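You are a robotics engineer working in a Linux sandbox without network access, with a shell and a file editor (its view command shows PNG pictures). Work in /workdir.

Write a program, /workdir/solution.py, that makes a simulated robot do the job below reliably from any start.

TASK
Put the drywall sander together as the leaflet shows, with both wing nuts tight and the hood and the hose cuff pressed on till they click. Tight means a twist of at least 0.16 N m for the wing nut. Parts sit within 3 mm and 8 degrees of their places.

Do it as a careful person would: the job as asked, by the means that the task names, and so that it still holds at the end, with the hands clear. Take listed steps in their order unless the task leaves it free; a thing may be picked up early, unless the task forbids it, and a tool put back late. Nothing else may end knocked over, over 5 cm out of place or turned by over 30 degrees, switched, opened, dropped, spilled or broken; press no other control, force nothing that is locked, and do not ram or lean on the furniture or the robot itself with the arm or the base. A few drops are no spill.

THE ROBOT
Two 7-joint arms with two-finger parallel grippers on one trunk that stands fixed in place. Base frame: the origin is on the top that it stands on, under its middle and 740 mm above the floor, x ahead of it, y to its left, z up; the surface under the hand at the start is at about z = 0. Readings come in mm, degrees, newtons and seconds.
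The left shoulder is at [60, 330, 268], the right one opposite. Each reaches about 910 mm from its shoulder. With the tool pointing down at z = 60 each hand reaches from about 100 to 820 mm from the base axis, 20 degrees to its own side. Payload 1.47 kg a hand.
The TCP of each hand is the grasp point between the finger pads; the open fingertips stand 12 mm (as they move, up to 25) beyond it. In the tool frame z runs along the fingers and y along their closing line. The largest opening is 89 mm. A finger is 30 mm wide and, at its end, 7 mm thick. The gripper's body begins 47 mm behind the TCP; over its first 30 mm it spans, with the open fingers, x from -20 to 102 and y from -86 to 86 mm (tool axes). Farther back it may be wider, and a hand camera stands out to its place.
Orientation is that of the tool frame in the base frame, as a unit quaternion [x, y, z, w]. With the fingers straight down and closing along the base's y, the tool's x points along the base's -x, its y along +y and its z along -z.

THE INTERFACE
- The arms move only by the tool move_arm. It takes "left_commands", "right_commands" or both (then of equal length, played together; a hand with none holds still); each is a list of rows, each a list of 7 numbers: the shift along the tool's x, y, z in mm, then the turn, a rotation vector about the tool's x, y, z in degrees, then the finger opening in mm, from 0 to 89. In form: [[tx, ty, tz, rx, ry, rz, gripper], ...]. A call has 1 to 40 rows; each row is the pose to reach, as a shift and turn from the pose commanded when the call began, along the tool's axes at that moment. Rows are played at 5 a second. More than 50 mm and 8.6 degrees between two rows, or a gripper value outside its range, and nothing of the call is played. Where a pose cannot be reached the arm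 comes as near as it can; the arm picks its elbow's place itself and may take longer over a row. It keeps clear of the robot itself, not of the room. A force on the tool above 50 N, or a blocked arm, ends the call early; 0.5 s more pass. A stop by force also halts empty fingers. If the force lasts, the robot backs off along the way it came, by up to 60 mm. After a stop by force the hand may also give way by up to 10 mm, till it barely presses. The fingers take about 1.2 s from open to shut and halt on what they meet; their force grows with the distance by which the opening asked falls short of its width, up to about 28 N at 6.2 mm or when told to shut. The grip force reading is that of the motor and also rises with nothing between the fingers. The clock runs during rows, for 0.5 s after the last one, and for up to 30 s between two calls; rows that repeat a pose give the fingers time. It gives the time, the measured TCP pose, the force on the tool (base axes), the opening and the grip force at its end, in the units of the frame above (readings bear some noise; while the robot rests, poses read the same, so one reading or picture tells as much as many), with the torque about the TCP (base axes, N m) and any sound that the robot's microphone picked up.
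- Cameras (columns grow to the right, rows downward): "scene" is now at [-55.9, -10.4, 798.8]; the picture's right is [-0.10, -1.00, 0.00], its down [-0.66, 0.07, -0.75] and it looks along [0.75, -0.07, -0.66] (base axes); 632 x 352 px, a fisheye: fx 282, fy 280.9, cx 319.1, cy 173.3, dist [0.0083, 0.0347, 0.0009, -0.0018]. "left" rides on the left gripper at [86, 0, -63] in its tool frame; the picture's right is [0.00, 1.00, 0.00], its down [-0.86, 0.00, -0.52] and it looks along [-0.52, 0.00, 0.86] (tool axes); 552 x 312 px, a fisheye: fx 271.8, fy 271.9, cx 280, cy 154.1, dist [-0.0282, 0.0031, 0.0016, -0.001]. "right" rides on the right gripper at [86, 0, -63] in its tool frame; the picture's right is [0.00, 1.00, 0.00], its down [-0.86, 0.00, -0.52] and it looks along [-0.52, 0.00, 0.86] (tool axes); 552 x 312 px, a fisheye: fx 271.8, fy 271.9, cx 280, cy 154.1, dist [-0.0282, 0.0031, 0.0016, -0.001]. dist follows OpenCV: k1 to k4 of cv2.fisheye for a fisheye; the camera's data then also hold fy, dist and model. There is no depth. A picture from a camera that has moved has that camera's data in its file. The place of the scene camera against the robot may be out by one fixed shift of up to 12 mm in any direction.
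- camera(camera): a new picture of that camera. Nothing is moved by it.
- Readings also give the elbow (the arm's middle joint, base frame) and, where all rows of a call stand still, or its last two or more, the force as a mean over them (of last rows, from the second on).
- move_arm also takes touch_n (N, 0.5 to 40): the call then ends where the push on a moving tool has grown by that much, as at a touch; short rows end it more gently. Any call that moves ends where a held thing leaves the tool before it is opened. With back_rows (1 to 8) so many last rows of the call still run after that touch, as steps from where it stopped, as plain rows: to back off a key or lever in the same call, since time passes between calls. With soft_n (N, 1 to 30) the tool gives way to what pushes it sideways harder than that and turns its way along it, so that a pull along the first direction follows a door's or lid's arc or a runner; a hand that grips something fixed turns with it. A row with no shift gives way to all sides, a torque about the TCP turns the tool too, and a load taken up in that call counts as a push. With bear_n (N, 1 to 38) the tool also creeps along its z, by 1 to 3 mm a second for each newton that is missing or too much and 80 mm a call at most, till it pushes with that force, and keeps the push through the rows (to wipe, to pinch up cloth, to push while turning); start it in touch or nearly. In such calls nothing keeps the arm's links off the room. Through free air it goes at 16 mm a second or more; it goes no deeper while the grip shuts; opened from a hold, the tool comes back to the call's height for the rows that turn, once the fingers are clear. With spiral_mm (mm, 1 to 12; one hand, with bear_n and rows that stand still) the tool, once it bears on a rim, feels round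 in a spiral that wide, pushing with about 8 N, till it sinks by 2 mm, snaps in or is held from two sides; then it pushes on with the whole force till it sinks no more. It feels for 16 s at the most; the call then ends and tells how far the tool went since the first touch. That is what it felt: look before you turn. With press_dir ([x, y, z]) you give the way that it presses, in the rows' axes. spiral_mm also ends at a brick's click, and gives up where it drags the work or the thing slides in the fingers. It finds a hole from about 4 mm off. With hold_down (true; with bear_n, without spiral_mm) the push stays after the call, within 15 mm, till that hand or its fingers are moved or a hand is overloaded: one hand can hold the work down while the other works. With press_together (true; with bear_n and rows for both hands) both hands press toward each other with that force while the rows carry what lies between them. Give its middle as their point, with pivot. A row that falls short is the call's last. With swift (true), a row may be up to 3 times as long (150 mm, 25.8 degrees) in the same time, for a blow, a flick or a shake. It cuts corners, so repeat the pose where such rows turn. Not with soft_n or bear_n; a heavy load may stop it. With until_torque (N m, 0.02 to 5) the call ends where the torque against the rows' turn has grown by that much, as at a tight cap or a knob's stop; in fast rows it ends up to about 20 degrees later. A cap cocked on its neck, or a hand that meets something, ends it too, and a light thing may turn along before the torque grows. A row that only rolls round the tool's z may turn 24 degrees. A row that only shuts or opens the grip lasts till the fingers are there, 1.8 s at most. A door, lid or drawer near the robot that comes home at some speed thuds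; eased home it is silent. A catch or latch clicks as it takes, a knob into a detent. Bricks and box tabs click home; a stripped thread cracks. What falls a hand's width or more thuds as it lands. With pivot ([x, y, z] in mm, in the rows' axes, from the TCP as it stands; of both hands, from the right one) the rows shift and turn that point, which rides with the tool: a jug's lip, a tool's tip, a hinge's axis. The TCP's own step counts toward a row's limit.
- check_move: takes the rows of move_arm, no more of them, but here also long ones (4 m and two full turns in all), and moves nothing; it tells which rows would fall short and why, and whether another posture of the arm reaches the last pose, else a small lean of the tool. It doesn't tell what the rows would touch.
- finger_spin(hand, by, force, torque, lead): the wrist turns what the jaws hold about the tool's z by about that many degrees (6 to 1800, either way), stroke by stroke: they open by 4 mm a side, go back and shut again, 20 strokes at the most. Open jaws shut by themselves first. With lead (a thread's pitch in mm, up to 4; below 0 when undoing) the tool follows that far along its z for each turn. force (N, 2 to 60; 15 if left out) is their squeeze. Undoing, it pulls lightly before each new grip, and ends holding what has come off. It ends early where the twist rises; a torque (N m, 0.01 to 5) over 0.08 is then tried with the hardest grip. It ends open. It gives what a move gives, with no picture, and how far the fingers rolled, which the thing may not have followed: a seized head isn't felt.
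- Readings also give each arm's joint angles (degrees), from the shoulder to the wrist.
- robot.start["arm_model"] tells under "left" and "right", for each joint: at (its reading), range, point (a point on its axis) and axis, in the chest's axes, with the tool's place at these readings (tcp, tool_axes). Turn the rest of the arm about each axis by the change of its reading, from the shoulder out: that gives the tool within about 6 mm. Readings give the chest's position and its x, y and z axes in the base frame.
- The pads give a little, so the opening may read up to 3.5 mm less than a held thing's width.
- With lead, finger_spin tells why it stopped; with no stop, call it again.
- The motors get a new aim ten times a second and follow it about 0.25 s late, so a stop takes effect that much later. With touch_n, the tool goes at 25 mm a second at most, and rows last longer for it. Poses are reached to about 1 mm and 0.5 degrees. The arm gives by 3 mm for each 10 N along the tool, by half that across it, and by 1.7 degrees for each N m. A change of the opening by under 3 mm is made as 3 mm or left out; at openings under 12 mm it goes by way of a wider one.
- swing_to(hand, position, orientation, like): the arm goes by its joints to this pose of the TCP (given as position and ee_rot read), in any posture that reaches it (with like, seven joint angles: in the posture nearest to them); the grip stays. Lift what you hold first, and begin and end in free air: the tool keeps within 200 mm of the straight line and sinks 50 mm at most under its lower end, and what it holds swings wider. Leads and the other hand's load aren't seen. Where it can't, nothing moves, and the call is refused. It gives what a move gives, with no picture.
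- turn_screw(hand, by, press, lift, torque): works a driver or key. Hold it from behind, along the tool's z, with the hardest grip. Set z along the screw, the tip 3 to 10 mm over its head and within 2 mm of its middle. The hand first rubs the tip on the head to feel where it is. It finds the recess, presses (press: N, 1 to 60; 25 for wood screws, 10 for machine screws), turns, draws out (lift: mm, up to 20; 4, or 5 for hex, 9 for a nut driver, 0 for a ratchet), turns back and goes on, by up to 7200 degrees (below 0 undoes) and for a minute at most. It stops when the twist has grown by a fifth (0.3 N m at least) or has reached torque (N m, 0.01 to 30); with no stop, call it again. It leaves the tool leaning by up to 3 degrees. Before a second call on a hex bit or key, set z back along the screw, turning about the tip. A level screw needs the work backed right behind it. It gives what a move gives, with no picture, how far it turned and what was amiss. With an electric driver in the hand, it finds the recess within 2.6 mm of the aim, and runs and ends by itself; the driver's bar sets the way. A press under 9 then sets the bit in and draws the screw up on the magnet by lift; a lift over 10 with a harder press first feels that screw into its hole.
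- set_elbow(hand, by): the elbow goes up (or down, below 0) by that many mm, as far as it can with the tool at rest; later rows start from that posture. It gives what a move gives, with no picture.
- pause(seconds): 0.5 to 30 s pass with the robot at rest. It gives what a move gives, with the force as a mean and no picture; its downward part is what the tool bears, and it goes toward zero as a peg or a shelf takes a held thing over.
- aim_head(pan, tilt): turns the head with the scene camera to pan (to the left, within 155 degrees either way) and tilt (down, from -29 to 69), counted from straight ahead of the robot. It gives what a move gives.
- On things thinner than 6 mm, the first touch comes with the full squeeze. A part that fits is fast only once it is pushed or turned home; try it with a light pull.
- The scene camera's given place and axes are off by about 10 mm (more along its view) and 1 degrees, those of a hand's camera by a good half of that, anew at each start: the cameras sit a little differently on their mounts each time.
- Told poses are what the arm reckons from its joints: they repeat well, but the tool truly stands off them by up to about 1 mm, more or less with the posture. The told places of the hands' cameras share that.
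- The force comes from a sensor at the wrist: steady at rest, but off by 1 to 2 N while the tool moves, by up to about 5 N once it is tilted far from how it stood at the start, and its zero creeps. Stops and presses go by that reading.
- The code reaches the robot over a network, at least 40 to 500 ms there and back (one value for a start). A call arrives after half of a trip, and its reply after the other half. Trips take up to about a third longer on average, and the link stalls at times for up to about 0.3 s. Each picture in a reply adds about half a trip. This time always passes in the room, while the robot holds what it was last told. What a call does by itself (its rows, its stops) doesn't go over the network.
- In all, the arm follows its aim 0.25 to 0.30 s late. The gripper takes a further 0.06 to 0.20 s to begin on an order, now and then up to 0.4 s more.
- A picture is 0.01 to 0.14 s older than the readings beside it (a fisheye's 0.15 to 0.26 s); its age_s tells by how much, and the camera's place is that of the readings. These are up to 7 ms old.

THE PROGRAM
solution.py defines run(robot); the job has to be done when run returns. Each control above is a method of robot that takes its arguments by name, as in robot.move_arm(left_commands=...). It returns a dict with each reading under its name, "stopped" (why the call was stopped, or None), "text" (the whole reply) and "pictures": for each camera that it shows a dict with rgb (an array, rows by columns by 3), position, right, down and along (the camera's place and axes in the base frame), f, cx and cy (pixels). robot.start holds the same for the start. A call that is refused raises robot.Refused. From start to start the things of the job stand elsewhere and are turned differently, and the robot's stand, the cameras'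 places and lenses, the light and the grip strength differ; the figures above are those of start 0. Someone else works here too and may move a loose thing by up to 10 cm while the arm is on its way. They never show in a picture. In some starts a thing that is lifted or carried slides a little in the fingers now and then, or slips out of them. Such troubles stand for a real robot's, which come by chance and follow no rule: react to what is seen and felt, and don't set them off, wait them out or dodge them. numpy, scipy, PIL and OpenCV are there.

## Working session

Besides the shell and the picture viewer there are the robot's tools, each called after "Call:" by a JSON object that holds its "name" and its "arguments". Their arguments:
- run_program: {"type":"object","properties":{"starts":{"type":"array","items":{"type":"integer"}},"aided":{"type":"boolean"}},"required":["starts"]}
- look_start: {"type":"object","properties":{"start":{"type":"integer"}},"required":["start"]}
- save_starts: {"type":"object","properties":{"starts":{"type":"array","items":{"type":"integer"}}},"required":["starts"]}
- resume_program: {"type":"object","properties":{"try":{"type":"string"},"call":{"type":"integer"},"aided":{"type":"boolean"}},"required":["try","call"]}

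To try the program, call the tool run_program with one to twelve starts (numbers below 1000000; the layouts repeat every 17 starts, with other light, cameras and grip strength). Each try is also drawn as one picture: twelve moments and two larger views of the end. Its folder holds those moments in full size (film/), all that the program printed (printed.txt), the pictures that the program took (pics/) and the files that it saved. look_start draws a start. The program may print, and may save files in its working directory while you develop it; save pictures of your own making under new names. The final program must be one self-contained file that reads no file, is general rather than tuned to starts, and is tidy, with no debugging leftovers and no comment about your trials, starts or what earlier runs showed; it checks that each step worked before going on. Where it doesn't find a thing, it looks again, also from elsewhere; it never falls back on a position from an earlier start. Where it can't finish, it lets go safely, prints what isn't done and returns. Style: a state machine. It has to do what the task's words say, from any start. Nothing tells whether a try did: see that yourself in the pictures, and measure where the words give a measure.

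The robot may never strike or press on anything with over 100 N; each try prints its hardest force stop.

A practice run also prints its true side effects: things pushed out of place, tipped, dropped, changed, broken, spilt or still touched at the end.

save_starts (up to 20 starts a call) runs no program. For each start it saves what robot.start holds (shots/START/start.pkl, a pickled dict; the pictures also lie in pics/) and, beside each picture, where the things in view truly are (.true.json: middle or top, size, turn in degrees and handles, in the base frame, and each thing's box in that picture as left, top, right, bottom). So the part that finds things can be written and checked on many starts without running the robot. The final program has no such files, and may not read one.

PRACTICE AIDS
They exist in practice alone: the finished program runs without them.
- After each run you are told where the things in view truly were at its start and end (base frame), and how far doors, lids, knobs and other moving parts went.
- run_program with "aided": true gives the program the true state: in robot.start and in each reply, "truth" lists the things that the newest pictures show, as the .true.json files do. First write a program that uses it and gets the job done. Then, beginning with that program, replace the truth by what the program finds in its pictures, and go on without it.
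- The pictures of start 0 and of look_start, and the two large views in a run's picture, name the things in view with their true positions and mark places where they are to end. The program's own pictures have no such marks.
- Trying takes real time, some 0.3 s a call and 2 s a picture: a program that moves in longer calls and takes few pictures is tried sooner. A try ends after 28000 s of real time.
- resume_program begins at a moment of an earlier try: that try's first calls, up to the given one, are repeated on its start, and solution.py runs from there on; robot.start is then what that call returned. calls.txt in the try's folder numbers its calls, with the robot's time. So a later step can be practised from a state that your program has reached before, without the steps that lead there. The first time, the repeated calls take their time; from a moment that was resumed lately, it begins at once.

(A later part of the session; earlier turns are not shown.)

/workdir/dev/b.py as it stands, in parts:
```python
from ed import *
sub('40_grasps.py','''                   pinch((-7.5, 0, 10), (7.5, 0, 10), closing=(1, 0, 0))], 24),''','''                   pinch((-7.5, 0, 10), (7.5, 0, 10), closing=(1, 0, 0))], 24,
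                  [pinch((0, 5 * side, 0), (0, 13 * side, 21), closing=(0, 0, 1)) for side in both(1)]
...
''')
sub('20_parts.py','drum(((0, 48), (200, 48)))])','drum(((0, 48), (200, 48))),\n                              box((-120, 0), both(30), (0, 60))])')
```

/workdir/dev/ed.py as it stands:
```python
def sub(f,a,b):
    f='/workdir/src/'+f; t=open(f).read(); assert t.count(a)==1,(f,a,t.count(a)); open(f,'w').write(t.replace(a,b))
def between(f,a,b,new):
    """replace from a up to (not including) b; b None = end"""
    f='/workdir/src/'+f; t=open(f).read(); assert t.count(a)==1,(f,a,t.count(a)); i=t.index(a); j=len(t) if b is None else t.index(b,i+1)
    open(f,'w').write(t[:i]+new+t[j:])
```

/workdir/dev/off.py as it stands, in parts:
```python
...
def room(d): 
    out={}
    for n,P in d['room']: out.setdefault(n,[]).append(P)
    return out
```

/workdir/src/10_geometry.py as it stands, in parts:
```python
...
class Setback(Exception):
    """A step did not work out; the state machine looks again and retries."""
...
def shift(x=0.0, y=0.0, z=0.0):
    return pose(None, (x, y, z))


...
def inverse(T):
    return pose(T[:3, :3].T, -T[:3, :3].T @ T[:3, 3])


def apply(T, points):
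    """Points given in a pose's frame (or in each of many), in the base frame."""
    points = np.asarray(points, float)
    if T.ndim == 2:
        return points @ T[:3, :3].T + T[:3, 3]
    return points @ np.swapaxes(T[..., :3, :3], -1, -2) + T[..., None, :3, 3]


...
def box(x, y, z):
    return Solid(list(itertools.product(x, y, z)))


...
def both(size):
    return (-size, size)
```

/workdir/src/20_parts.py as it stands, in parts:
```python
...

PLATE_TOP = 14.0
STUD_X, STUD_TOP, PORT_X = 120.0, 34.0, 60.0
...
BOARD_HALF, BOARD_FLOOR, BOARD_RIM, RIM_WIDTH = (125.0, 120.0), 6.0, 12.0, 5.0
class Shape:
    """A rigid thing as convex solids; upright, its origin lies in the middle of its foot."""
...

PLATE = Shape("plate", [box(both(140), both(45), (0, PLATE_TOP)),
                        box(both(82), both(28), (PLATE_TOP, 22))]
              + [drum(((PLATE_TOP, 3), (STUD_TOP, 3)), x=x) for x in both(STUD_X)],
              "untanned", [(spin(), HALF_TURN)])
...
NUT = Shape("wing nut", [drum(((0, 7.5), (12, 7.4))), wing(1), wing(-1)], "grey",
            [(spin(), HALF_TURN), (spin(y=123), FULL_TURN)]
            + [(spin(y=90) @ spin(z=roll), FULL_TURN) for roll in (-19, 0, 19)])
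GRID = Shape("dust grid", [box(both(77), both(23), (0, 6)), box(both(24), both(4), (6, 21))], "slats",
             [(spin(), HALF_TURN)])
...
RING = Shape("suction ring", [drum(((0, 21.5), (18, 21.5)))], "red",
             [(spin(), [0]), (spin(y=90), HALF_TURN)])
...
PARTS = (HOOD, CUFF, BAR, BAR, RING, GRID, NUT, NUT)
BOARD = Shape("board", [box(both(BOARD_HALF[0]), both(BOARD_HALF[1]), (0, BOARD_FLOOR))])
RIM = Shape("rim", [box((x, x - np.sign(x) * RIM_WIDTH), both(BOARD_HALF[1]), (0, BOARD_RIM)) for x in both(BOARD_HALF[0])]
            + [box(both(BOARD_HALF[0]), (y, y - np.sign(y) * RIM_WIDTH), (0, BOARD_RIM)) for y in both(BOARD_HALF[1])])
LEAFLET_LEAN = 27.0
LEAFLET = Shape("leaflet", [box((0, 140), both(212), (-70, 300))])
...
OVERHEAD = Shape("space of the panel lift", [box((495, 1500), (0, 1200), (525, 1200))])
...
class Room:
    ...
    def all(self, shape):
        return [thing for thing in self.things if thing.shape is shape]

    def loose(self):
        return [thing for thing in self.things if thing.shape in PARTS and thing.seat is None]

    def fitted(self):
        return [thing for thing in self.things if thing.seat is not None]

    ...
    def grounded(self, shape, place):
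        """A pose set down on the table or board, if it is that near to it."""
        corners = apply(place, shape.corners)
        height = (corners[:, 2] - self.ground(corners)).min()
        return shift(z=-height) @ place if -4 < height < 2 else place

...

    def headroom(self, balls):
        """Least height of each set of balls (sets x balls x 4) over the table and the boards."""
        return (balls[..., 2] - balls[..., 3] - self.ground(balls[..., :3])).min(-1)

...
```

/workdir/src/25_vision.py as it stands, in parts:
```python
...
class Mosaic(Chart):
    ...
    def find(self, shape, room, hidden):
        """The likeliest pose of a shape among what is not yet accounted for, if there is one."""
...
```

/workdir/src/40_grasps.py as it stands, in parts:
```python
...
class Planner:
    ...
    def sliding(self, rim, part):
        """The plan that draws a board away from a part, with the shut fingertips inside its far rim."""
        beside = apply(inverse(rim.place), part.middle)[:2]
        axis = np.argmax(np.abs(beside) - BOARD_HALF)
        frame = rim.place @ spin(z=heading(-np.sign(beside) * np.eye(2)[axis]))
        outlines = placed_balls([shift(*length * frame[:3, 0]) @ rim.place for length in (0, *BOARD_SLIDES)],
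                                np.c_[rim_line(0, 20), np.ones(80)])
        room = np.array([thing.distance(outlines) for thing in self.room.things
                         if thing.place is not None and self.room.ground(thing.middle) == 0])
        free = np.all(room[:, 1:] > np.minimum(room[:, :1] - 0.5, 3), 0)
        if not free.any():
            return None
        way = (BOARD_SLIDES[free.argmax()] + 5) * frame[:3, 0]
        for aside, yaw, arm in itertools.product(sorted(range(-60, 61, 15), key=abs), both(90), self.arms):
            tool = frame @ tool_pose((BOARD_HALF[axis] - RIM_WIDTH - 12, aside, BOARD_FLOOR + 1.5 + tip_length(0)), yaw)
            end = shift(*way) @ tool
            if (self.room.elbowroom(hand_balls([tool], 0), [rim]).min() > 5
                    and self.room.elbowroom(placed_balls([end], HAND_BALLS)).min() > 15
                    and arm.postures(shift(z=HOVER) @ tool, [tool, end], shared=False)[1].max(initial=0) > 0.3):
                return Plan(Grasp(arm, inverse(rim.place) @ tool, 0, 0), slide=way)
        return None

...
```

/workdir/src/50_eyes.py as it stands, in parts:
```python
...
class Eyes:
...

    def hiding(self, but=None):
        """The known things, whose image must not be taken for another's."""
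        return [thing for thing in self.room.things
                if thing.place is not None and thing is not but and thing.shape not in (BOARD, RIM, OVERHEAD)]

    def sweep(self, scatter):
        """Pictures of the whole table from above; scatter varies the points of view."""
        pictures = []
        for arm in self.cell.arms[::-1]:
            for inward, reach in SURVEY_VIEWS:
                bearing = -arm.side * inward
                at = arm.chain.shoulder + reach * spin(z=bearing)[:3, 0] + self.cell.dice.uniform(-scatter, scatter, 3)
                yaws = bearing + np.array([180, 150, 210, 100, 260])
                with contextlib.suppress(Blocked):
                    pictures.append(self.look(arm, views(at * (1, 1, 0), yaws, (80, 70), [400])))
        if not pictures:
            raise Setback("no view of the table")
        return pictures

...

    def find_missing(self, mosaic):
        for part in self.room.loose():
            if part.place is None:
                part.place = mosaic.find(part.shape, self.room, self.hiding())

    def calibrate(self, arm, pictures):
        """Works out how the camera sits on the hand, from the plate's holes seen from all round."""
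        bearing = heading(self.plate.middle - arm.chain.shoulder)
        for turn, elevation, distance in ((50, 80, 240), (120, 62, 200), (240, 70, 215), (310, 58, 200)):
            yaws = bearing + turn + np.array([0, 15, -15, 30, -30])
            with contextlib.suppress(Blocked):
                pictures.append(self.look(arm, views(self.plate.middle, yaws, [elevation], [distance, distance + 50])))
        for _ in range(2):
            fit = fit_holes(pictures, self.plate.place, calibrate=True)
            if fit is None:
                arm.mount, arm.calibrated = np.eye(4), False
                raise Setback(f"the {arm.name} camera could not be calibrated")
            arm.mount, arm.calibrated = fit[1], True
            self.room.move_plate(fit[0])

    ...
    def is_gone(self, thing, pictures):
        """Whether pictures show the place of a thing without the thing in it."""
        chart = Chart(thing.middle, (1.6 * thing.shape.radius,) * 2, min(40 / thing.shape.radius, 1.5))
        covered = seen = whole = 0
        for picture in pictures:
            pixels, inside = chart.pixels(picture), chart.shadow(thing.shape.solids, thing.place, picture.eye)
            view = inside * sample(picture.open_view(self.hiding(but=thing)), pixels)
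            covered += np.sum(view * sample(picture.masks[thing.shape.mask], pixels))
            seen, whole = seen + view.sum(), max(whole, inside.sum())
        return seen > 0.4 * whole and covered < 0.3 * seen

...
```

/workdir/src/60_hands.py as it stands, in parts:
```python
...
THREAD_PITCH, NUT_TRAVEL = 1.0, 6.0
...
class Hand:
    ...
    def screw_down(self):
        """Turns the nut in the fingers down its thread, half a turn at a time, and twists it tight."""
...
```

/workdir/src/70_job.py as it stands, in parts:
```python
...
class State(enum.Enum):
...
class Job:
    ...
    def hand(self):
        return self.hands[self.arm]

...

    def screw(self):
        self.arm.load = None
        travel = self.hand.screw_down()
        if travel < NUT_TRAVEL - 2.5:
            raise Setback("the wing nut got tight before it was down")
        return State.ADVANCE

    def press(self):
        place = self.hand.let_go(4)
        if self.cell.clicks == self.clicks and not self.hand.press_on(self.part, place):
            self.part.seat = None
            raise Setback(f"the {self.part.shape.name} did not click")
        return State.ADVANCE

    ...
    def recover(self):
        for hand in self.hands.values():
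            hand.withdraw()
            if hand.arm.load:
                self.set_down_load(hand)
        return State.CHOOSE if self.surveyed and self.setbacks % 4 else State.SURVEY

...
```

```bash
cd /workdir && cat src/10_geometry.py && cat dev/debug.py && cat dev/ed.py && cat dev/build.py && ls runs | tail -30
```

```text
"""Assembles the drywall sander as its leaflet shows.

Order of work: clamp bars, wing nuts, dust grid, hood, suction ring, hose cuff.
Parts are found by fitting their outlines to the hand cameras' pictures, stood
upright where they lie on their side, and fitted by feel. Lengths are in mm,
angles in degrees, and a pose is a 4 x 4 matrix in the base frame.
"""
import collections
import contextlib
import enum
import itertools

import cv2
import numpy as np
from scipy.optimize import least_squares, minimize
from scipy.spatial.transform import Rotation

UP = np.array([0.0, 0.0, 1.0])


class Setback(Exception):
    """A step did not work out; the state machine looks again and retries."""


class Blocked(Setback):
    """An arm found no way to a pose."""


# ---------------------------------------------------------------- geometry

def pose(turn=None, at=(0, 0, 0)):
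    out = np.eye(4)
    if turn is not None:
        out[:3, :3] = turn
    out[:3, 3] = at
    return out


def shift(x=0.0, y=0.0, z=0.0):
    return pose(None, (x, y, z))


def spin(x=0.0, y=0.0, z=0.0):
    return pose(Rotation.from_rotvec([x, y, z], degrees=True).as_matrix())


def inverse(T):
    return pose(T[:3, :3].T, -T[:3, :3].T @ T[:3, 3])


def apply(T, points):
    """Points given in a pose's frame (or in each of many), in the base frame."""
    points = np.asarray(points, float)
    if T.ndim == 2:
        return points @ T[:3, :3].T + T[:3, 3]
    return points @ np.swapaxes(T[..., :3, :3], -1, -2) + T[..., None, :3, 3]


def turn_vector(T):
    return Rotation.from_matrix(T[..., :3, :3]).as_rotvec(degrees=True)


def gap(A, B):
    """Distance and angle between two poses."""
    step = inverse(A) @ B
    return np.linalg.norm(step[:3, 3]), np.linalg.norm(turn_vector(step))


def angle_between(a, b):
    cosine = np.dot(a, b) / np.linalg.norm(a) / np.linalg.norm(b)
    return np.degrees(np.arccos(np.clip(cosine, -1, 1)))


def heading(vector):
    return np.degrees(np.arctan2(vector[1], vector[0]))


def wrap(angle, period=360.0):
    return (angle + period / 2) % period - period / 2


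def lean_of(axis):
    """The turn vector that takes the vertical to this axis."""
    across = np.cross(UP, axis)
    size = np.linalg.norm(across)
    return across / size * angle_between(UP, axis) if size > 1e-9 else np.zeros(3)


def about(point, turn):
    return shift(*point) @ turn @ shift(*-np.asarray(point, float))


FINGERS_DOWN = spin(y=180)


def tool_pose(at, yaw, pitch=0.0):
    """Fingers down, the camera looking towards yaw; a pitch below 0 lifts the camera."""
    return shift(*at) @ spin(z=yaw) @ spin(y=-pitch) @ FINGERS_DOWN


def tool_angles(T):
    """A tool's orientation as its lean off the vertical and the yaw that is left."""
    lean = lean_of(-T[:3, 2])
    return lean, heading(-(spin(*-lean) @ T)[:3, 0])


def tool_line(A, B, extra_yaw=0.0, step=40.0, turn=8.0):
    """Evenly spaced tool poses from A (left out) to B."""
    (lean_a, yaw_a), (lean_b, yaw_b) = tool_angles(A), tool_angles(B)
    yaw = wrap(yaw_b - yaw_a) + extra_yaw
    sweep = np.hypot(yaw, np.linalg.norm(lean_b - lean_a))
    count = int(np.ceil(max(np.linalg.norm(B[:3, 3] - A[:3, 3]) / step, sweep / turn, 1)))
    while True:
        part = np.linspace(0, 1, count + 1)[:, None]
        turns = (Rotation.from_rotvec(lean_a + part * (lean_b - lean_a), degrees=True)
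                 * Rotation.from_rotvec((yaw_a + part * yaw) * UP, degrees=True))
        if np.degrees((turns[:-1].inv() * turns[1:]).magnitude().max()) <= turn + 0.01:
            break
        count += 1
    line = np.tile(np.eye(4), (count + 1, 1, 1))
    line[:, :3, :3] = turns.as_matrix() @ FINGERS_DOWN[:3, :3]
    line[:, :3, 3] = A[:3, 3] + part * (B[:3, 3] - A[:3, 3])
    return list(line[1:])


def raised(T, height):
    return shift(z=max(height - T[2, 3], 0)) @ T


def polyline(start, corners):
    return [T for A, B in zip([start, *corners], corners) if not np.allclose(A, B) for T in tool_line(A, B)]


class Solid:
    """A convex piece: its corners, and the box or upright cylinder round them, with its edges rounded off."""

    def __init__(self, corners, cylinder=False, rounding=0.0):
        self.corners = np.array(corners, float)
        low, high = self.corners.min(0), self.corners.max(0)
        self.middle, self.half = (low + high) / 2, (high - low) / 2
        self.cylinder, self.rounding = cylinder, rounding

    def distance(self, points):
        offset = np.abs(points - self.middle)
        if self.cylinder:
            radial = np.hypot(offset[..., 0], offset[..., 1]) - self.half[0]
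            beyond = np.stack([radial, offset[..., 2] - self.half[2]], -1)
        else:
            beyond = offset - self.half + self.rounding
        return np.linalg.norm(np.maximum(beyond, 0), axis=-1) + np.minimum(beyond.max(-1), 0) - self.rounding


def box(x, y, z):
    return Solid(list(itertools.product(x, y, z)))


def rounded_box(x, y, z, radius):
    cores = np.array(list(itertools.product(*[(low + radius, high - radius) for low, high in (x, y, z)])))
    ways = np.array([way for way in itertools.product((-1, 0, 1), repeat=3) if any(way)])
    ways = radius * ways / np.linalg.norm(ways, axis=1, keepdims=True)
    return Solid((cores[:, None] + ways).reshape(-1, 3), rounding=radius)


def drum(profile, x=0.0):
    """A round piece from (height, radius) pairs."""
    angles = np.linspace(0, 2 * np.pi, 24, endpoint=False)
    return Solid([(x + r * np.cos(a), r * np.sin(a), z) for z, r in profile for a in angles], cylinder=True)


def both(size):
    return (-size, size)


import pickle,time,traceback,builtins
np.set_printoptions(precision=1,suppress=True,linewidth=200)
NAMES={'sander plate':PLATE,'clamp bar':BAR,'wing nut':NUT,'dust grid':GRID,'sander hood':HOOD,'suction ring':RING,'hose cuff':CUFF,'sander hood board':BOARD,'sander parts board':BOARD}
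DBG=dict(pics=[],truth=[],state='',t=0,n=0,swings=0,plans=[],sum=[])
MAXSB=8
LOG=open('log.txt','w')
def log(*a): builtins.print(f"[{DBG['t']:.0f}s c{time.process_time():.0f} #{DBG['n']}]",*a,file=LOG,flush=True)
def print(*a): log('!!',*a); builtins.print(f"[{DBG['t']:.0f}s #{DBG['n']}]",*a)
class Spy:
    def __init__(s,r): s.r=r; s.Refused=r.Refused; s.start=r.start
    def __getattr__(s,n):
        f=getattr(s.r,n)
        def g(**k):
            try: o=f(**k)
            except s.Refused as e: log('   REFUSED',n,e,np.round(k.get('like',[]))); raise
            DBG['n']+=1; DBG['t']=o.get('time_s',DBG['t'])
            if n=='check_move' and 'fall short' in o['text']: log('   check:',o['text'][o['text'].find('('):][:150])
            if n=='move_arm' and DBG['state'][:4]=='MAKE' and 'touch_n' in k:
                h=[x for x in k if x.endswith('commands')][0][:-9]; log('      ',np.array(o[h+'_position']),np.array(o[h+'_contact_force']),o['stopped'])
            if n=='swing_to': DBG['swings']+=1
            if o.get('truth'): DBG['truth']=o['truth']
            if o.get('stopped') and 'as much as was asked' not in o['stopped'] and 'amount asked' not in o['stopped']: print('   STOP',o['stopped'][:120])
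            for l in o['text'].splitlines():
                if l.startswith('heard'): log('   SOUND',l); DBG['sum'].append(l[7:])
            return o
        return g
def hook(cls,name):
    def deco(f):
        old=getattr(cls,name); setattr(cls,name,lambda s,*a,**k:f(old,s,*a,**k))
    return deco
def roomdump(r): return [(t.shape.name,t.place,t.seat) for t in r.things]
@hook(Arm,'picture')
def _(old,a):
    p=old(a); ok,j=cv2.imencode('.png',p.data['rgb'])
    DBG['pics'].append(dict(p.data,rgb=j,tool=p.tool,width=p.opening,arm=a.name,mount=a.mount,truth=DBG['truth'],state=DBG['state'],time=DBG['t'],n=DBG['n'],room=roomdump(a.cell.room))); return p
@hook(Arm,'finish')
def _(old,a,path,rest=0):
    pred=a.chain.follow(a.joints[None],path)[-1,0]; old(a,path,rest)
    if not np.abs(pred-a.joints).max()<15: log('   posture off',pred,a.joints)
@hook(Arm,'travel')
def _(old,a,goal,then=(),rest=0):
    try: return old(a,goal,then,rest)
    except Blocked as e: log('   blocked:',e,a.joints,goal[:3,3],tool_angles(goal)[0],round(tool_angles(goal)[1])); raise
def true_of(th):
    ts=[t for t in DBG['truth'] if NAMES.get(t['name']) is th.shape and 'centre' in t]
    if not ts or th.place is None: return ''
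    t=min(ts,key=lambda t:np.linalg.norm(t['centre']-th.middle))
    return f"err {th.middle-t['centre']} true yaw {t['yaw']} tilt {t['tilt']}"
def desc(th): return f"{th.shape.name} "+('?' if th.place is None else f"{th.middle} yaw {heading(th.place[:3,0]):.1f} tilt {angle_between(th.place[:3,2],UP):.0f} {true_of(th)}")
_ref=refine
def refine(*a,**k):
    r=_ref(*a,**k); DBG['ref']=r; return r
_loc=locate
def locate(*a,**k):
    r=_loc(*a,**k); DBG['match']=round(float(r.match),2); return r
@hook(Eyes,'measure')
def _(old,s,arm,part): old(s,arm,part); log('measured',arm.name[0],desc(part),'match',DBG['match'])
@hook(Eyes,'confirm')
def _(old,s,arm,part):
    try: old(s,arm,part)
    finally: r=DBG['ref']; log('  confirm %.2f'%r.match,apply(r.place,part.shape.middle)-part.middle)
@hook(Eyes,'measure_plate')
def _(old,s,arm): r=old(s,arm); log('plate',arm.name[0],desc(s.plate),'match %.2f'%DBG['ref'].match); return r
@hook(Eyes,'seek')
def _(old,s,arm,near):
    miss=[p for p in s.room.loose() if p.place is None]; old(s,arm,near); log('SEEK',near,[desc(p) for p in miss])
@hook(Eyes,'calibrate')
def _(old,s,arm,pics): old(s,arm,pics); log('mount',arm.name,arm.mount[:3,3],turn_vector(arm.mount).round(2).tolist(),len(pics))
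@hook(Eyes,'survey')
def _(old,s,**k): old(s,**k); log('surveyed; missing',[t.shape.name for t in s.room.things if t.place is None],'boards',len(s.room.all(BOARD)))
@hook(Planner,'plan')
def _(old,s,part,fav,blocked=None):
    DBG['plans'].append(dict(room=roomdump(s.room),part=s.room.things.index(part),fav=fav.name,n=DBG['n'],joints=[a.joints for a in s.arms]))
    t=time.process_time(); p=old(s,part,fav,blocked)
    if not p: log('plan none',part.shape.name,'%.0fs'%(time.process_time()-t))
    else: g=p.grasp; T=part.place@g.tool; log('plan',g.arm.name[0],'seats' if p.seats else 'places',len(p.seats or p.places),f'w {g.width:.0f}/{g.opening:.0f} lean {lean_angles(-T[:3,2]):.0f} tool',g.tool[:3,3],*([p.places[0][:3,3],'tilt %.0f'%lean_angles(p.places[0][:3,2])] if p.places else []),'room',s.least_room,'%.0fs'%(time.process_time()-t))
    return p
@hook(Hand,'take')
def _(old,s,part,g):
    try: old(s,part,g)
    finally: log('  take width',s.arm.width)
@hook(Hand,'lower')
def _(old,s,goal,force,doubt=3.0):
    r=old(s,goal,force,doubt); log('    lower',s.arm.tool[:3,3],'touch' if r else '-','exp z %.1f'%goal[2,3],'F',force,'w',s.arm.width); DBG['low']=DBG.get('low',0)+1; return r
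@hook(Arm,'feel')
def _(old,s,goal,force,slow=12.0):
    r=old(s,goal,force,slow)
    if not s.load: log('    feel',s.tool[:3,3],'touch' if r else '-','goal',goal[:3,3],'F',s.read('contact_force'))
    return r
@hook(Arm,'grip')
def _(old,s,o):
    z=s.tool[2,3]; r=old(s,o)
    if DBG['state'][:4]=='PICK' and o<89: log('    grip %.0f -> %.1f'%(o,r),'z %.1f %.1f'%(z,s.tool[2,3]),'F',s.read('contact_force'))
    return r
@hook(Hand,'find_ledge')
def _(old,s,e,fit): r=old(s,e,fit); log('  ledge %+.1f'%(r[2,3]-e[2,3])); DBG['ledge']=r[2,3]; DBG['low']=0; return r
@hook(Hand,'insert')
def _(old,s,seats): r=old(s,seats); log('  inserted, depth %.1f'%(DBG['ledge']-s.arm.tool[2,3])); DBG['sum'].append(f"{s.arm.load.part.shape.name.split()[-1]}:{DBG['low']-1}"); return r
@hook(Hand,'weigh')
def _(old,s,T):
    r=old(s,T)
    if s.arm.load.part.shape is NUT: log('    weigh %.1f'%r)
    return r
@hook(Hand,'slide')
def _(old,s,part,m): old(s,part,m); log('  slid',part.shape.name,m.slide); DBG['sum'].append('slid-'+part.shape.name[-3:])
@hook(Hand,'catch_wings')
def _(old,s):
    r=old(s)
    if r: log('    wings risen',r)
    return r
@hook(Hand,'twist')
def _(old,s): r=old(s); DBG.setdefault('tw',[]).append(round(float(r),2)); return r
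@hook(Hand,'screw_down')
def _(old,s):
    try: r=old(s); log('  screwed %.2f'%r); DBG['sum'].append('T%.2f/%.1f'%(DBG['tw'][-1],r)); return r
    finally: log('  twists',DBG.pop('tw',0))
@hook(Hand,'press_on')
def _(old,s,part,place): r=old(s,part,place); log('  pressed',r,'stood %.1f over'%(place[2,3]-part.place[2,3])); return r
for st in State:
    @hook(Job,st.name.lower())
    def _(old,s,st=st):
        DBG['state']=st.name+' '+(s.part.shape.name if s.part else '')
        if st in(State.PICK,State.FIT,State.SCREW,State.PRESS,State.RESTAGE,State.MAKE_ROOM,State.RECOVER): log(st.name)
        return old(s)
@hook(Job,'after_setback')
def _(old,s,state,trouble):
    if not isinstance(trouble,Setback): log(traceback.format_exc()); print('BUG',repr(trouble))
    DBG['sb']=DBG.get('sb',0)+1
    r=old(s,state,trouble)
    return State.FINISH if r and DBG['sb']>=MAXSB else r
def run(robot):
    j=Job(Spy(robot)); c=j.cell
    try: j.run()
    finally:
        pickle.dump(dict(pics=DBG['pics'],plans=DBG['plans'],room=roomdump(c.room),mounts={a.name:a.mount for a in c.arms},start={k:v for k,v in robot.start.items() if k!='pictures'}),open('data.pkl','wb'))
        print('cpu %.0f'%time.process_time(),'swings',DBG['swings'],*DBG['sum'])
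def sub(f,a,b):
    f='/workdir/src/'+f; t=open(f).read(); assert t.count(a)==1,(f,a,t.count(a)); open(f,'w').write(t.replace(a,b))
def between(f,a,b,new):
    """replace from a up to (not including) b; b None = end"""
    f='/workdir/src/'+f; t=open(f).read(); assert t.count(a)==1,(f,a,t.count(a)); i=t.index(a); j=len(t) if b is None else t.index(b,i+1)
    open(f,'w').write(t[:i]+new+t[j:])
import sys,glob
src=''.join(open(f).read() for f in sorted(glob.glob('/workdir/src/*.py')))
open('/workdir/solution.py','w').write(src+''.join('\n\n'+open(f).read() for f in sys.argv[1:]))
040_start5
040_start9
041_start0
041_start10
041_start12
041_start16
041_start2
041_start3
041_start7
041_start9
042_start10
042_start16
042_start2
042_start3
042_start6
042_start7
043_start4
044_start10
044_start16
044_start2
044_start3
044_start7
045_start1
045_start11
045_start13
045_start16
045_start4
045_start5
045_start6
045_start8
```

```bash
cd /workdir && cat dev/pp.py dev/x_nut.py dev/off.py && grep -h "!!" runs/04[1-5]*/log.txt | sed 's/.*!! //' | grep -v "^cpu" | sort | uniq -c | sort -rn | head -40; grep -n "plate\|FIT\|screwed" runs/045_start4/log.txt | head -30
```

```text
from pl import *
# pp.py run n n n : pictures nearest after those call numbers, with model overlay
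run=sys.argv[1]; d=load(run); ims=[]
for n in map(int,sys.argv[2:]):
    i=min(range(len(d['pics'])),key=lambda i:abs(d['pics'][i]['n']-n)); p=d['pics'][i]
    P=pic(d,i); P.arm.mount=p['mount']; im=cv2.resize(P.rgb[...,::-1].astype(np.uint8),None,fx=1.5,fy=1.5,interpolation=cv2.INTER_CUBIC)
    for name,place,seat in p['room']:
        if place is None or SH[name] not in S.PARTS+(S.PLATE,): continue
        if not P.shows(S.apply(place,SH[name].middle),-60): continue
        pts,_=S.contour(SH[name].solids,place,P,3)
        for u in P.project(S.apply(place,pts)): cv2.circle(im,(int((u[0]+.5)*1.5),int((u[1]+.5)*1.5)),1,(0,255,0),-1)
    cv2.putText(im,f"#{p['n']} {p['state']}",(3,14),0,.5,(0,255,255),1); ims.append(im)
vis.sheet(ims,2)
# only stand the nuts up, the one on the table first
STEPS=(NUT,NUT)
DONE=[]
def _choose(s):
    parts=[p for p in s.room.loose() if p.shape is NUT and p.place is not None and all(np.linalg.norm(p.middle-x)>10 for x in DONE)]
    return s.turn_to(min(parts,key=lambda p:p.middle[2]))
Job.choose=_choose
@hook(Job,'pick')
def _(old,s):
    if s.move.seats: DONE.append(s.part.middle); print('STANDS',s.part.middle); return State.ADVANCE
    return old(s)
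MAXSB=4
import sys,pickle,numpy as np,time,cv2
sys.path[:0]=['/workdir','/workdir/dev']
import solution as S, vis
np.set_printoptions(precision=1,suppress=True,linewidth=200)
class FA:
    def __init__(s,name): s.name=name; s.mount=np.eye(4); s.calibrated=False
def load(run):
    d=pickle.load(open(f'/workdir/runs/{run}/data.pkl','rb')); arms={n:FA(n) for n in('left','right')}; d['arms']=arms
    return d
def pic(d,i,cal=None):
    p=d['pics'][i]; a=d['arms'][p['arm']]; a.tool=p['tool']; a.width=p['width']
    if cal: a.mount=d['mounts'][a.name]; a.calibrated=True
    if np.asarray(p["rgb"]).ndim<3: p=dict(p,rgb=cv2.imdecode(p["rgb"],1))
    return S.Picture(p,a)
def room(d): 
    out={}
    for n,P in d['room']: out.setdefault(n,[]).append(P)
    return out
     37 plan: no way to take the wing nut
     14 the sander is assembled
      5 pick: no clear way for the right arm
      4 pick: the wing nut lies askew in the fingers
      4 pick: the fingers met something on their way to the dust grid
      4 not done: wing nut, wing nut
      4 make_room: no way to take the wing nut
      4    STOP stopped in row 3 (right hand): the held thing left the tool; the commanded pose is now the measured one
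      3 slide: no clear way for the left arm
      3 pick: the wing nut slipped out of the fingers
      3 pick: the fingers did not close rightly on the wing nut
      3 pick: no clear way for the left arm
      3 not done: wing nut, wing nut, dust grid, hood, suction ring, hose cuff
      3 not done: wing nut, dust grid, hood, suction ring, hose cuff
      3    STOP stopped in row 1 (right hand): the held thing left the tool; the commanded pose is now the measured one
      2 restage: the wing nut does not come to stand as it should
      2 pick: the fingers met something on their way to the hood
      2 pick: the clamp bar has been moved
      2 measure: the right arm reaches none of the poses asked
      2 make_room: no clear way for the left arm
      2    STOP stopped in row 3 (left hand): the held thing left the tool; the commanded pose is now the measured one
      1 slide: the wing nut does not come to stand as it should
      1 slide: the left arm has no posture for that pose
      1 slide: no clear way for the right arm
      1 restage: the wing nut slipped out of the fingers
      1 restage: the right arm did not arrive: stopped in row 3 (right hand): the held thing left the tool; the commanded pose is now the measured one
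      1 restage: the right arm did not arrive: stopped in row 1 (right hand): the held thing left the tool; the commanded pose is now the measured one
      1 restage: the left arm did not arrive: stopped in row 4 (left hand): the held thing left the tool; the commanded pose is now the measured one
      1 recover: the right arm did not arrive: stopped in row 16 (right hand): the held thing left the tool; the commanded pose is now the measured one
      1 pick: the wing nut has been moved
      1 pick: the left arm has no posture for that pose
      1 pick: the hose cuff slipped out of the fingers
      1 pick: the hood has been moved
      1 pick: the fingers met something on their way to the clamp bar
      1 pick: the fingers did not close rightly on the hose cuff
      1 pick: the clamp bar slipped out of the fingers
      1 not done: wing nut
      1 fit: the wing nut found no way in
      1 fit: the seat for the suction ring is not where it was seen
      1 fit: the right arm did not arrive: stopped in row 10 (right hand): the held thing left the tool; the commanded pose is now the measured one
8:[126s c13 #89] plate r plate [253.3 146.3  17. ] yaw 19.5 tilt 0 err [0.3 1.3 0. ] true yaw -160.0 tilt 0 match 0.62
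14:[137s c13 #96] FIT
24:[172s c14 #123] plate r plate [253.3 146.3  17. ] yaw 19.6 tilt 0 err [ 0.3  1.3 -0. ] true yaw -160.0 tilt 0 match 0.84
30:[185s c15 #130] FIT
123:[600s c96 #354] plate l plate [252.3 146.4  17. ] yaw 19.8 tilt 0 err [-0.7  1.4  0. ] true yaw -160.0 tilt 0 match 0.88
129:[611s c96 #361] FIT
137:[796s c97 #449]   screwed 5.98
153:[849s c104 #486] plate r plate [253.6 147.6  17. ] yaw 19.5 tilt 0 err [0.6 1.6 0. ] true yaw -160.0 tilt 0 match 0.67
159:[862s c104 #493] FIT
188:[1078s c105 #598]   screwed 5.98
206:[1141s c112 #636] plate l plate [251.3 148.2  17. ] yaw 20.1 tilt 0 err [-0.7  1.2  0. ] true yaw -160.0 tilt 0 match 0.60
212:[1152s c112 #643] FIT
225:[1215s c114 #682] plate l plate [251.6 148.   17. ] yaw 20.2 tilt 0 err [-0.4  1.   0. ] true yaw -160.0 tilt 0 match 0.67
236:[1234s c115 #700] plate l plate [250.7 148.2  17. ] yaw 20.2 tilt 0 err [-1.3  1.2  0. ] true yaw -160.0 tilt 0 match 0.86
242:[1247s c115 #707] FIT
259:[1305s c118 #745] plate r plate [251.7 147.4  17. ] yaw 20.1 tilt 0 err [-0.3  0.4  0. ] true yaw -160.0 tilt 0 match 0.84
265:[1316s c118 #752] FIT
288:[1401s c128 #804] plate l plate [250.4 147.9  17. ] yaw 20.2 tilt 0 err [-0.6  0.9  0. ] true yaw -160.0 tilt 0 match 0.73
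294:[1414s c128 #811] FIT
```

```bash
cd /workdir && export OMP_NUM_THREADS=1 && python3 dev/pp.py 045_start4 484 486 634 636
```

```text
(no output)
```

View /workdir/pics/a.png

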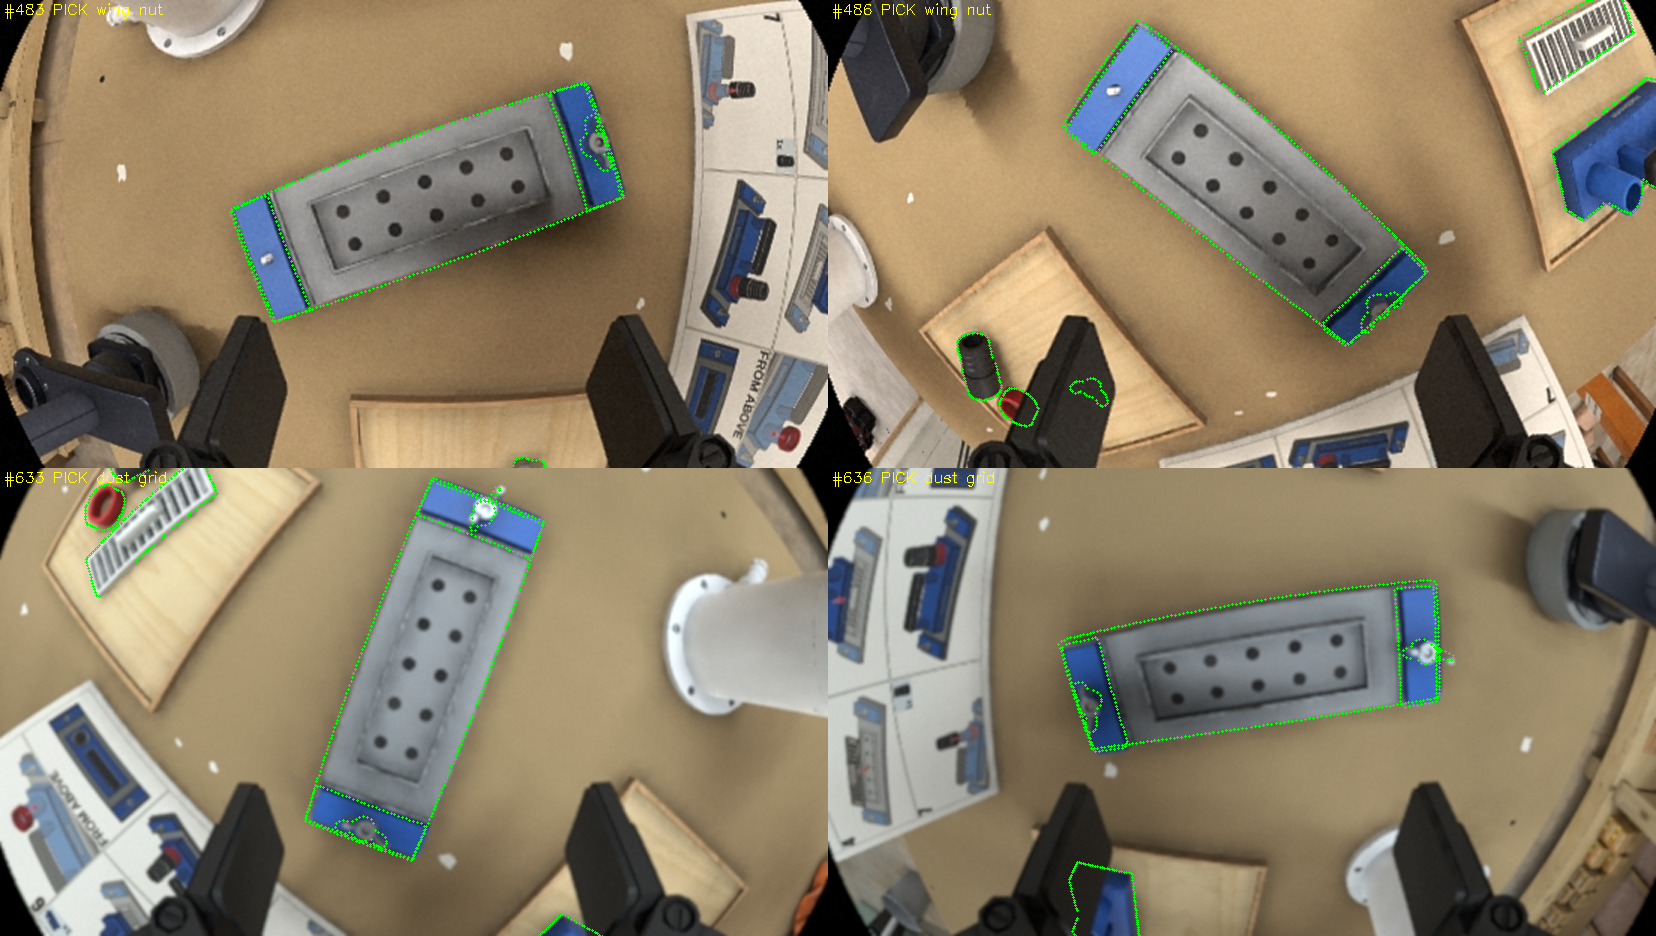

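```bash
cd /workdir && cat > dev/e46.py <<'EOF'
from ed import *
sub('50_eyes.py','''        return seen > 0.4 * whole and covered < 0.3 * seen''','''        return seen > 0.4 * whole and covered < (0.3 if thing.shape in (NUT, RING) else 0.68) * seen''')
sub('70_job.py','self.setbacks % 4','self.setbacks % 3')
sub('20_parts.py','''PLATE = Shape("plate", [box(both(140), both(45), (0, PLATE_TOP)),
                        box(both(82), both(28), (PLATE_TOP, 22))]
              + [drum''','''def fence(half, width, z):
    """Four walls round a rectangle, on its inside."""
    return ([box((x, x - np.sign(x) * width), both(half[1]), z) for x in both(half[0])]
            + [box(both(half[0]), (y, y - np.sign(y) * width), z) for y in both(half[1])])


PLATE = Shape("plate", [box(*map(both, PLATE_HALF), (0, PLATE_TOP)), *fence((82, 28), 4, (PLATE_TOP, 22))]
              + [drum''')
sub('20_parts.py','PLATE_TOP = 14.0','PLATE_HALF, PLATE_TOP = (140.0, 45.0), 14.0')
between('20_parts.py','BOARD = Shape("board"','LEAFLET_LEAN','''BOARD = Shape("board", [box(*map(both, BOARD_HALF), (0, BOARD_FLOOR))])
RIM = Shape("rim", fence(BOARD_HALF, RIM_WIDTH, (0, BOARD_RIM)))
''')
between('20_parts.py','''        """A pose set down on the table or board''','    def headroom','''        """A pose set down on the ground, if it is that near to it."""
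        corners = apply(place, shape.corners)
        height = (corners[:, 2] - self.ground(corners)).min()
        return shift(z=-height) @ place if -4 < height < 2 else place

    def ground(self, points):
        """Height of the table, a board or the plate under points."""
        points = np.asarray(points, float)
        height = np.zeros(points.shape[:-1])
        for floor in self.all(BOARD) + [self.plate] * (self.plate.place is not None):
            inside = np.all(np.abs(apply(inverse(floor.place), points)[..., :2]) < floor.shape.half[:2], -1)
            height = np.where(inside, PLATE_TOP if floor is self.plate else BOARD_FLOOR, height)
        return height

''')
sub('20_parts.py','over the table and the boards."""','over the ground."""')
sub('40_grasps.py','thing.place is not None and self.room.ground(thing.middle) == 0])','thing.place is not None and self.room.ground(thing.middle) != BOARD_FLOOR])')
between('50_eyes.py','    def hiding(','    def sweep','''    def hiding(self, but=None):
        """The known things, whose image must not be taken for another's; a coloured part shows against the plate."""
        things = [thing for thing in self.room.things
                  if thing.place is not None and thing is not but and thing.shape not in (BOARD, RIM, OVERHEAD)]
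        if but and but.shape not in (NUT, GRID) and (but.place is None or self.room.ground(but.middle) == PLATE_TOP):
            pale = [self.plate] + [part for part in self.room.fitted() if part.shape is GRID]
            return [thing for thing in things if thing not in pale]
        return things

''')
sub('50_eyes.py','part.place = mosaic.find(part.shape, self.room, self.hiding())','part.place = mosaic.find(part.shape, self.room, self.hiding(but=part))')
between('70_job.py','    def screw(self):','    def press(self)','''    def screw(self):
        """A nut counts as fitted only once it is down and tight."""
        seat, self.part.seat, self.arm.load = self.part.seat, None, None
        if self.hand.screw_down() < NUT_TRAVEL - 2.5:
            raise Setback("the wing nut got tight before it was down")
        self.part.seat = seat
        return State.ADVANCE

''')
EOF
cd dev && python3 e46.py && cd .. && python3 dev/build.py && cat dev/t13.py dev/pl.py | head -80
```

```text
from pl import *
from solution import *
d=load('045_start16')
def P(i):
    p=pic(d,i); p.arm.mount=d['pics'][i]['mount']; p.arm.calibrated=True; return p
idx=[i for i,p in enumerate(d['pics']) if 256<=p['n']<=263]; print([d['pics'][i]['n'] for i in idx])
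j=job(d['pics'][idx[-1]]['room']); pics=[P(i) for i in idx]; M=Mosaic(pics); hid=j.eyes.hiding()
print(M.blobs(NUT,hid)[:6])
for s in M.find(NUT,j.room,hid): print(apply(s.place,NUT.middle),lean_angles(s.place[:3,2]),s.match)
ims=[]
for m in ('steel','grey'):
    b=M.blend(m,hid); ims.append(cv2.cvtColor((b*255).clip(0,255).astype(np.uint8),cv2.COLOR_GRAY2BGR))
    for p in pics[:1]: ims.append(cv2.cvtColor((p.masks[m]*255).astype(np.uint8),cv2.COLOR_GRAY2BGR))
near=np.array([197,-154,13.]); s=locate(NUT,near,20,6,best_looks(pics,near,NUT.radius,hid)); print(apply(s.place,NUT.middle),lean_angles(s.place[:3,2]),s.match)
vis.sheet([cv2.resize(i,(700,400)) for i in ims],2)
import os; os.chdir('/tmp')
from off import *
import mock
SH={s.name:s for s in vars(S).values() if isinstance(s,S.Shape)}
def job(roomlist,start=0):
    j=S.Job(mock.Mock(S,start)); r=j.room; r.things=[t for t in r.things if t.shape in(S.COLUMN,S.OVERHEAD,S.ARM_BASE)]
    for n,P,*seat in roomlist:
        if SH[n] in (S.COLUMN,S.OVERHEAD,S.ARM_BASE): continue
        t=S.Thing(SH[n],P); t.seat=seat[0] if seat else None; r.things.append(t)
        if t.shape is S.PLATE: r.plate=t
    return j
def simulate(j):
    out=[]
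    for j.step in range(8):
        j.choose(); part=j.part
        for k in range(4):
            t=time.process_time(); p=j.planner.plan(part,j.arm); t=time.process_time()-t
            if not p: out.append(f'{part.shape.name.split()[-1]}:FAIL({t:.0f}s)'); part.seat=j.room.seats(part.shape)[0]; break
            g=p.grasp; T=part.place@g.tool; j.arm=g.arm
            if p.seats: part.seat=p.seats[0]; out.append(f'{part.shape.name.split()[-1]}:{g.arm.name[0]}'+(f'({t:.0f}s)' if t>2 else '')); break
            out.append(f'[{g.arm.name[0]} w{g.width:.0f}/{g.opening:.0f} l{S.lean_angles(-T[:3,2]):.0f} t{S.lean_angles(p.places[0][:3,2]):.0f} {t:.0f}s]'); part.place=S.settled(part.shape,p.places[0])
        j.room.move_plate(j.room.plate.place)
    return ' '.join(out)
if __name__=='__main__':
    for run in sys.argv[1:]:
        d=load(run); print(run,simulate(job(d['plans'][0]['room'] if 'plans' in d else d['room'])),flush=True)
```

```bash
cd /workdir && cat > dev/e46b.py <<'EOF'
from ed import *
between('50_eyes.py','    def find_missing(','    def calibrate','''    def find_missing(self, mosaic):
        """Looks for the parts whose place is unknown: beside the plate first, then on it too."""
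        for on_plate, part in itertools.product((False, True), self.room.loose()):
            if part.place is None:
                part.place = mosaic.find(part.shape, self.room, self.hiding(but=part if on_plate else None))

''')
EOF
cd dev && python3 e46b.py && cd .. && python3 dev/build.py && export OMP_NUM_THREADS=1 && time python3 dev/pl.py 045_start4 045_start16 041_start9 && python3 dev/build.py dev/debug.py && python3 -c "import solution"
```

```text
045_start4 bar:r bar:r [l w21/37 l2 t90 9s] [l w38/54 l0 t26 2s] nut:l [r w38/45 l0 t26 2s] nut:r [l w8/24 l0 t0 2s] grid:l hood:l ring:r [r w36/52 l42 t18 3s] cuff:r
045_start16 bar:r bar:r [r w21/37 l18 t90 8s] [r w38/54 l0 t26 2s] nut:l nut:FAIL(0s) [l w8/24 l18 t0 4s] grid:l hood:l ring:r [r w36/52 l18 t0 10s] cuff:r
041_start9 bar:r bar:r [r w38/54 l0 t26 2s] nut:r [l w38/54 l0 t26 2s] nut:l grid:l [l w32/43 l32 t22 10s] hood:l ring:r cuff:r
real	1m1.308s
user	0m59.938s
sys	0m1.206s
```

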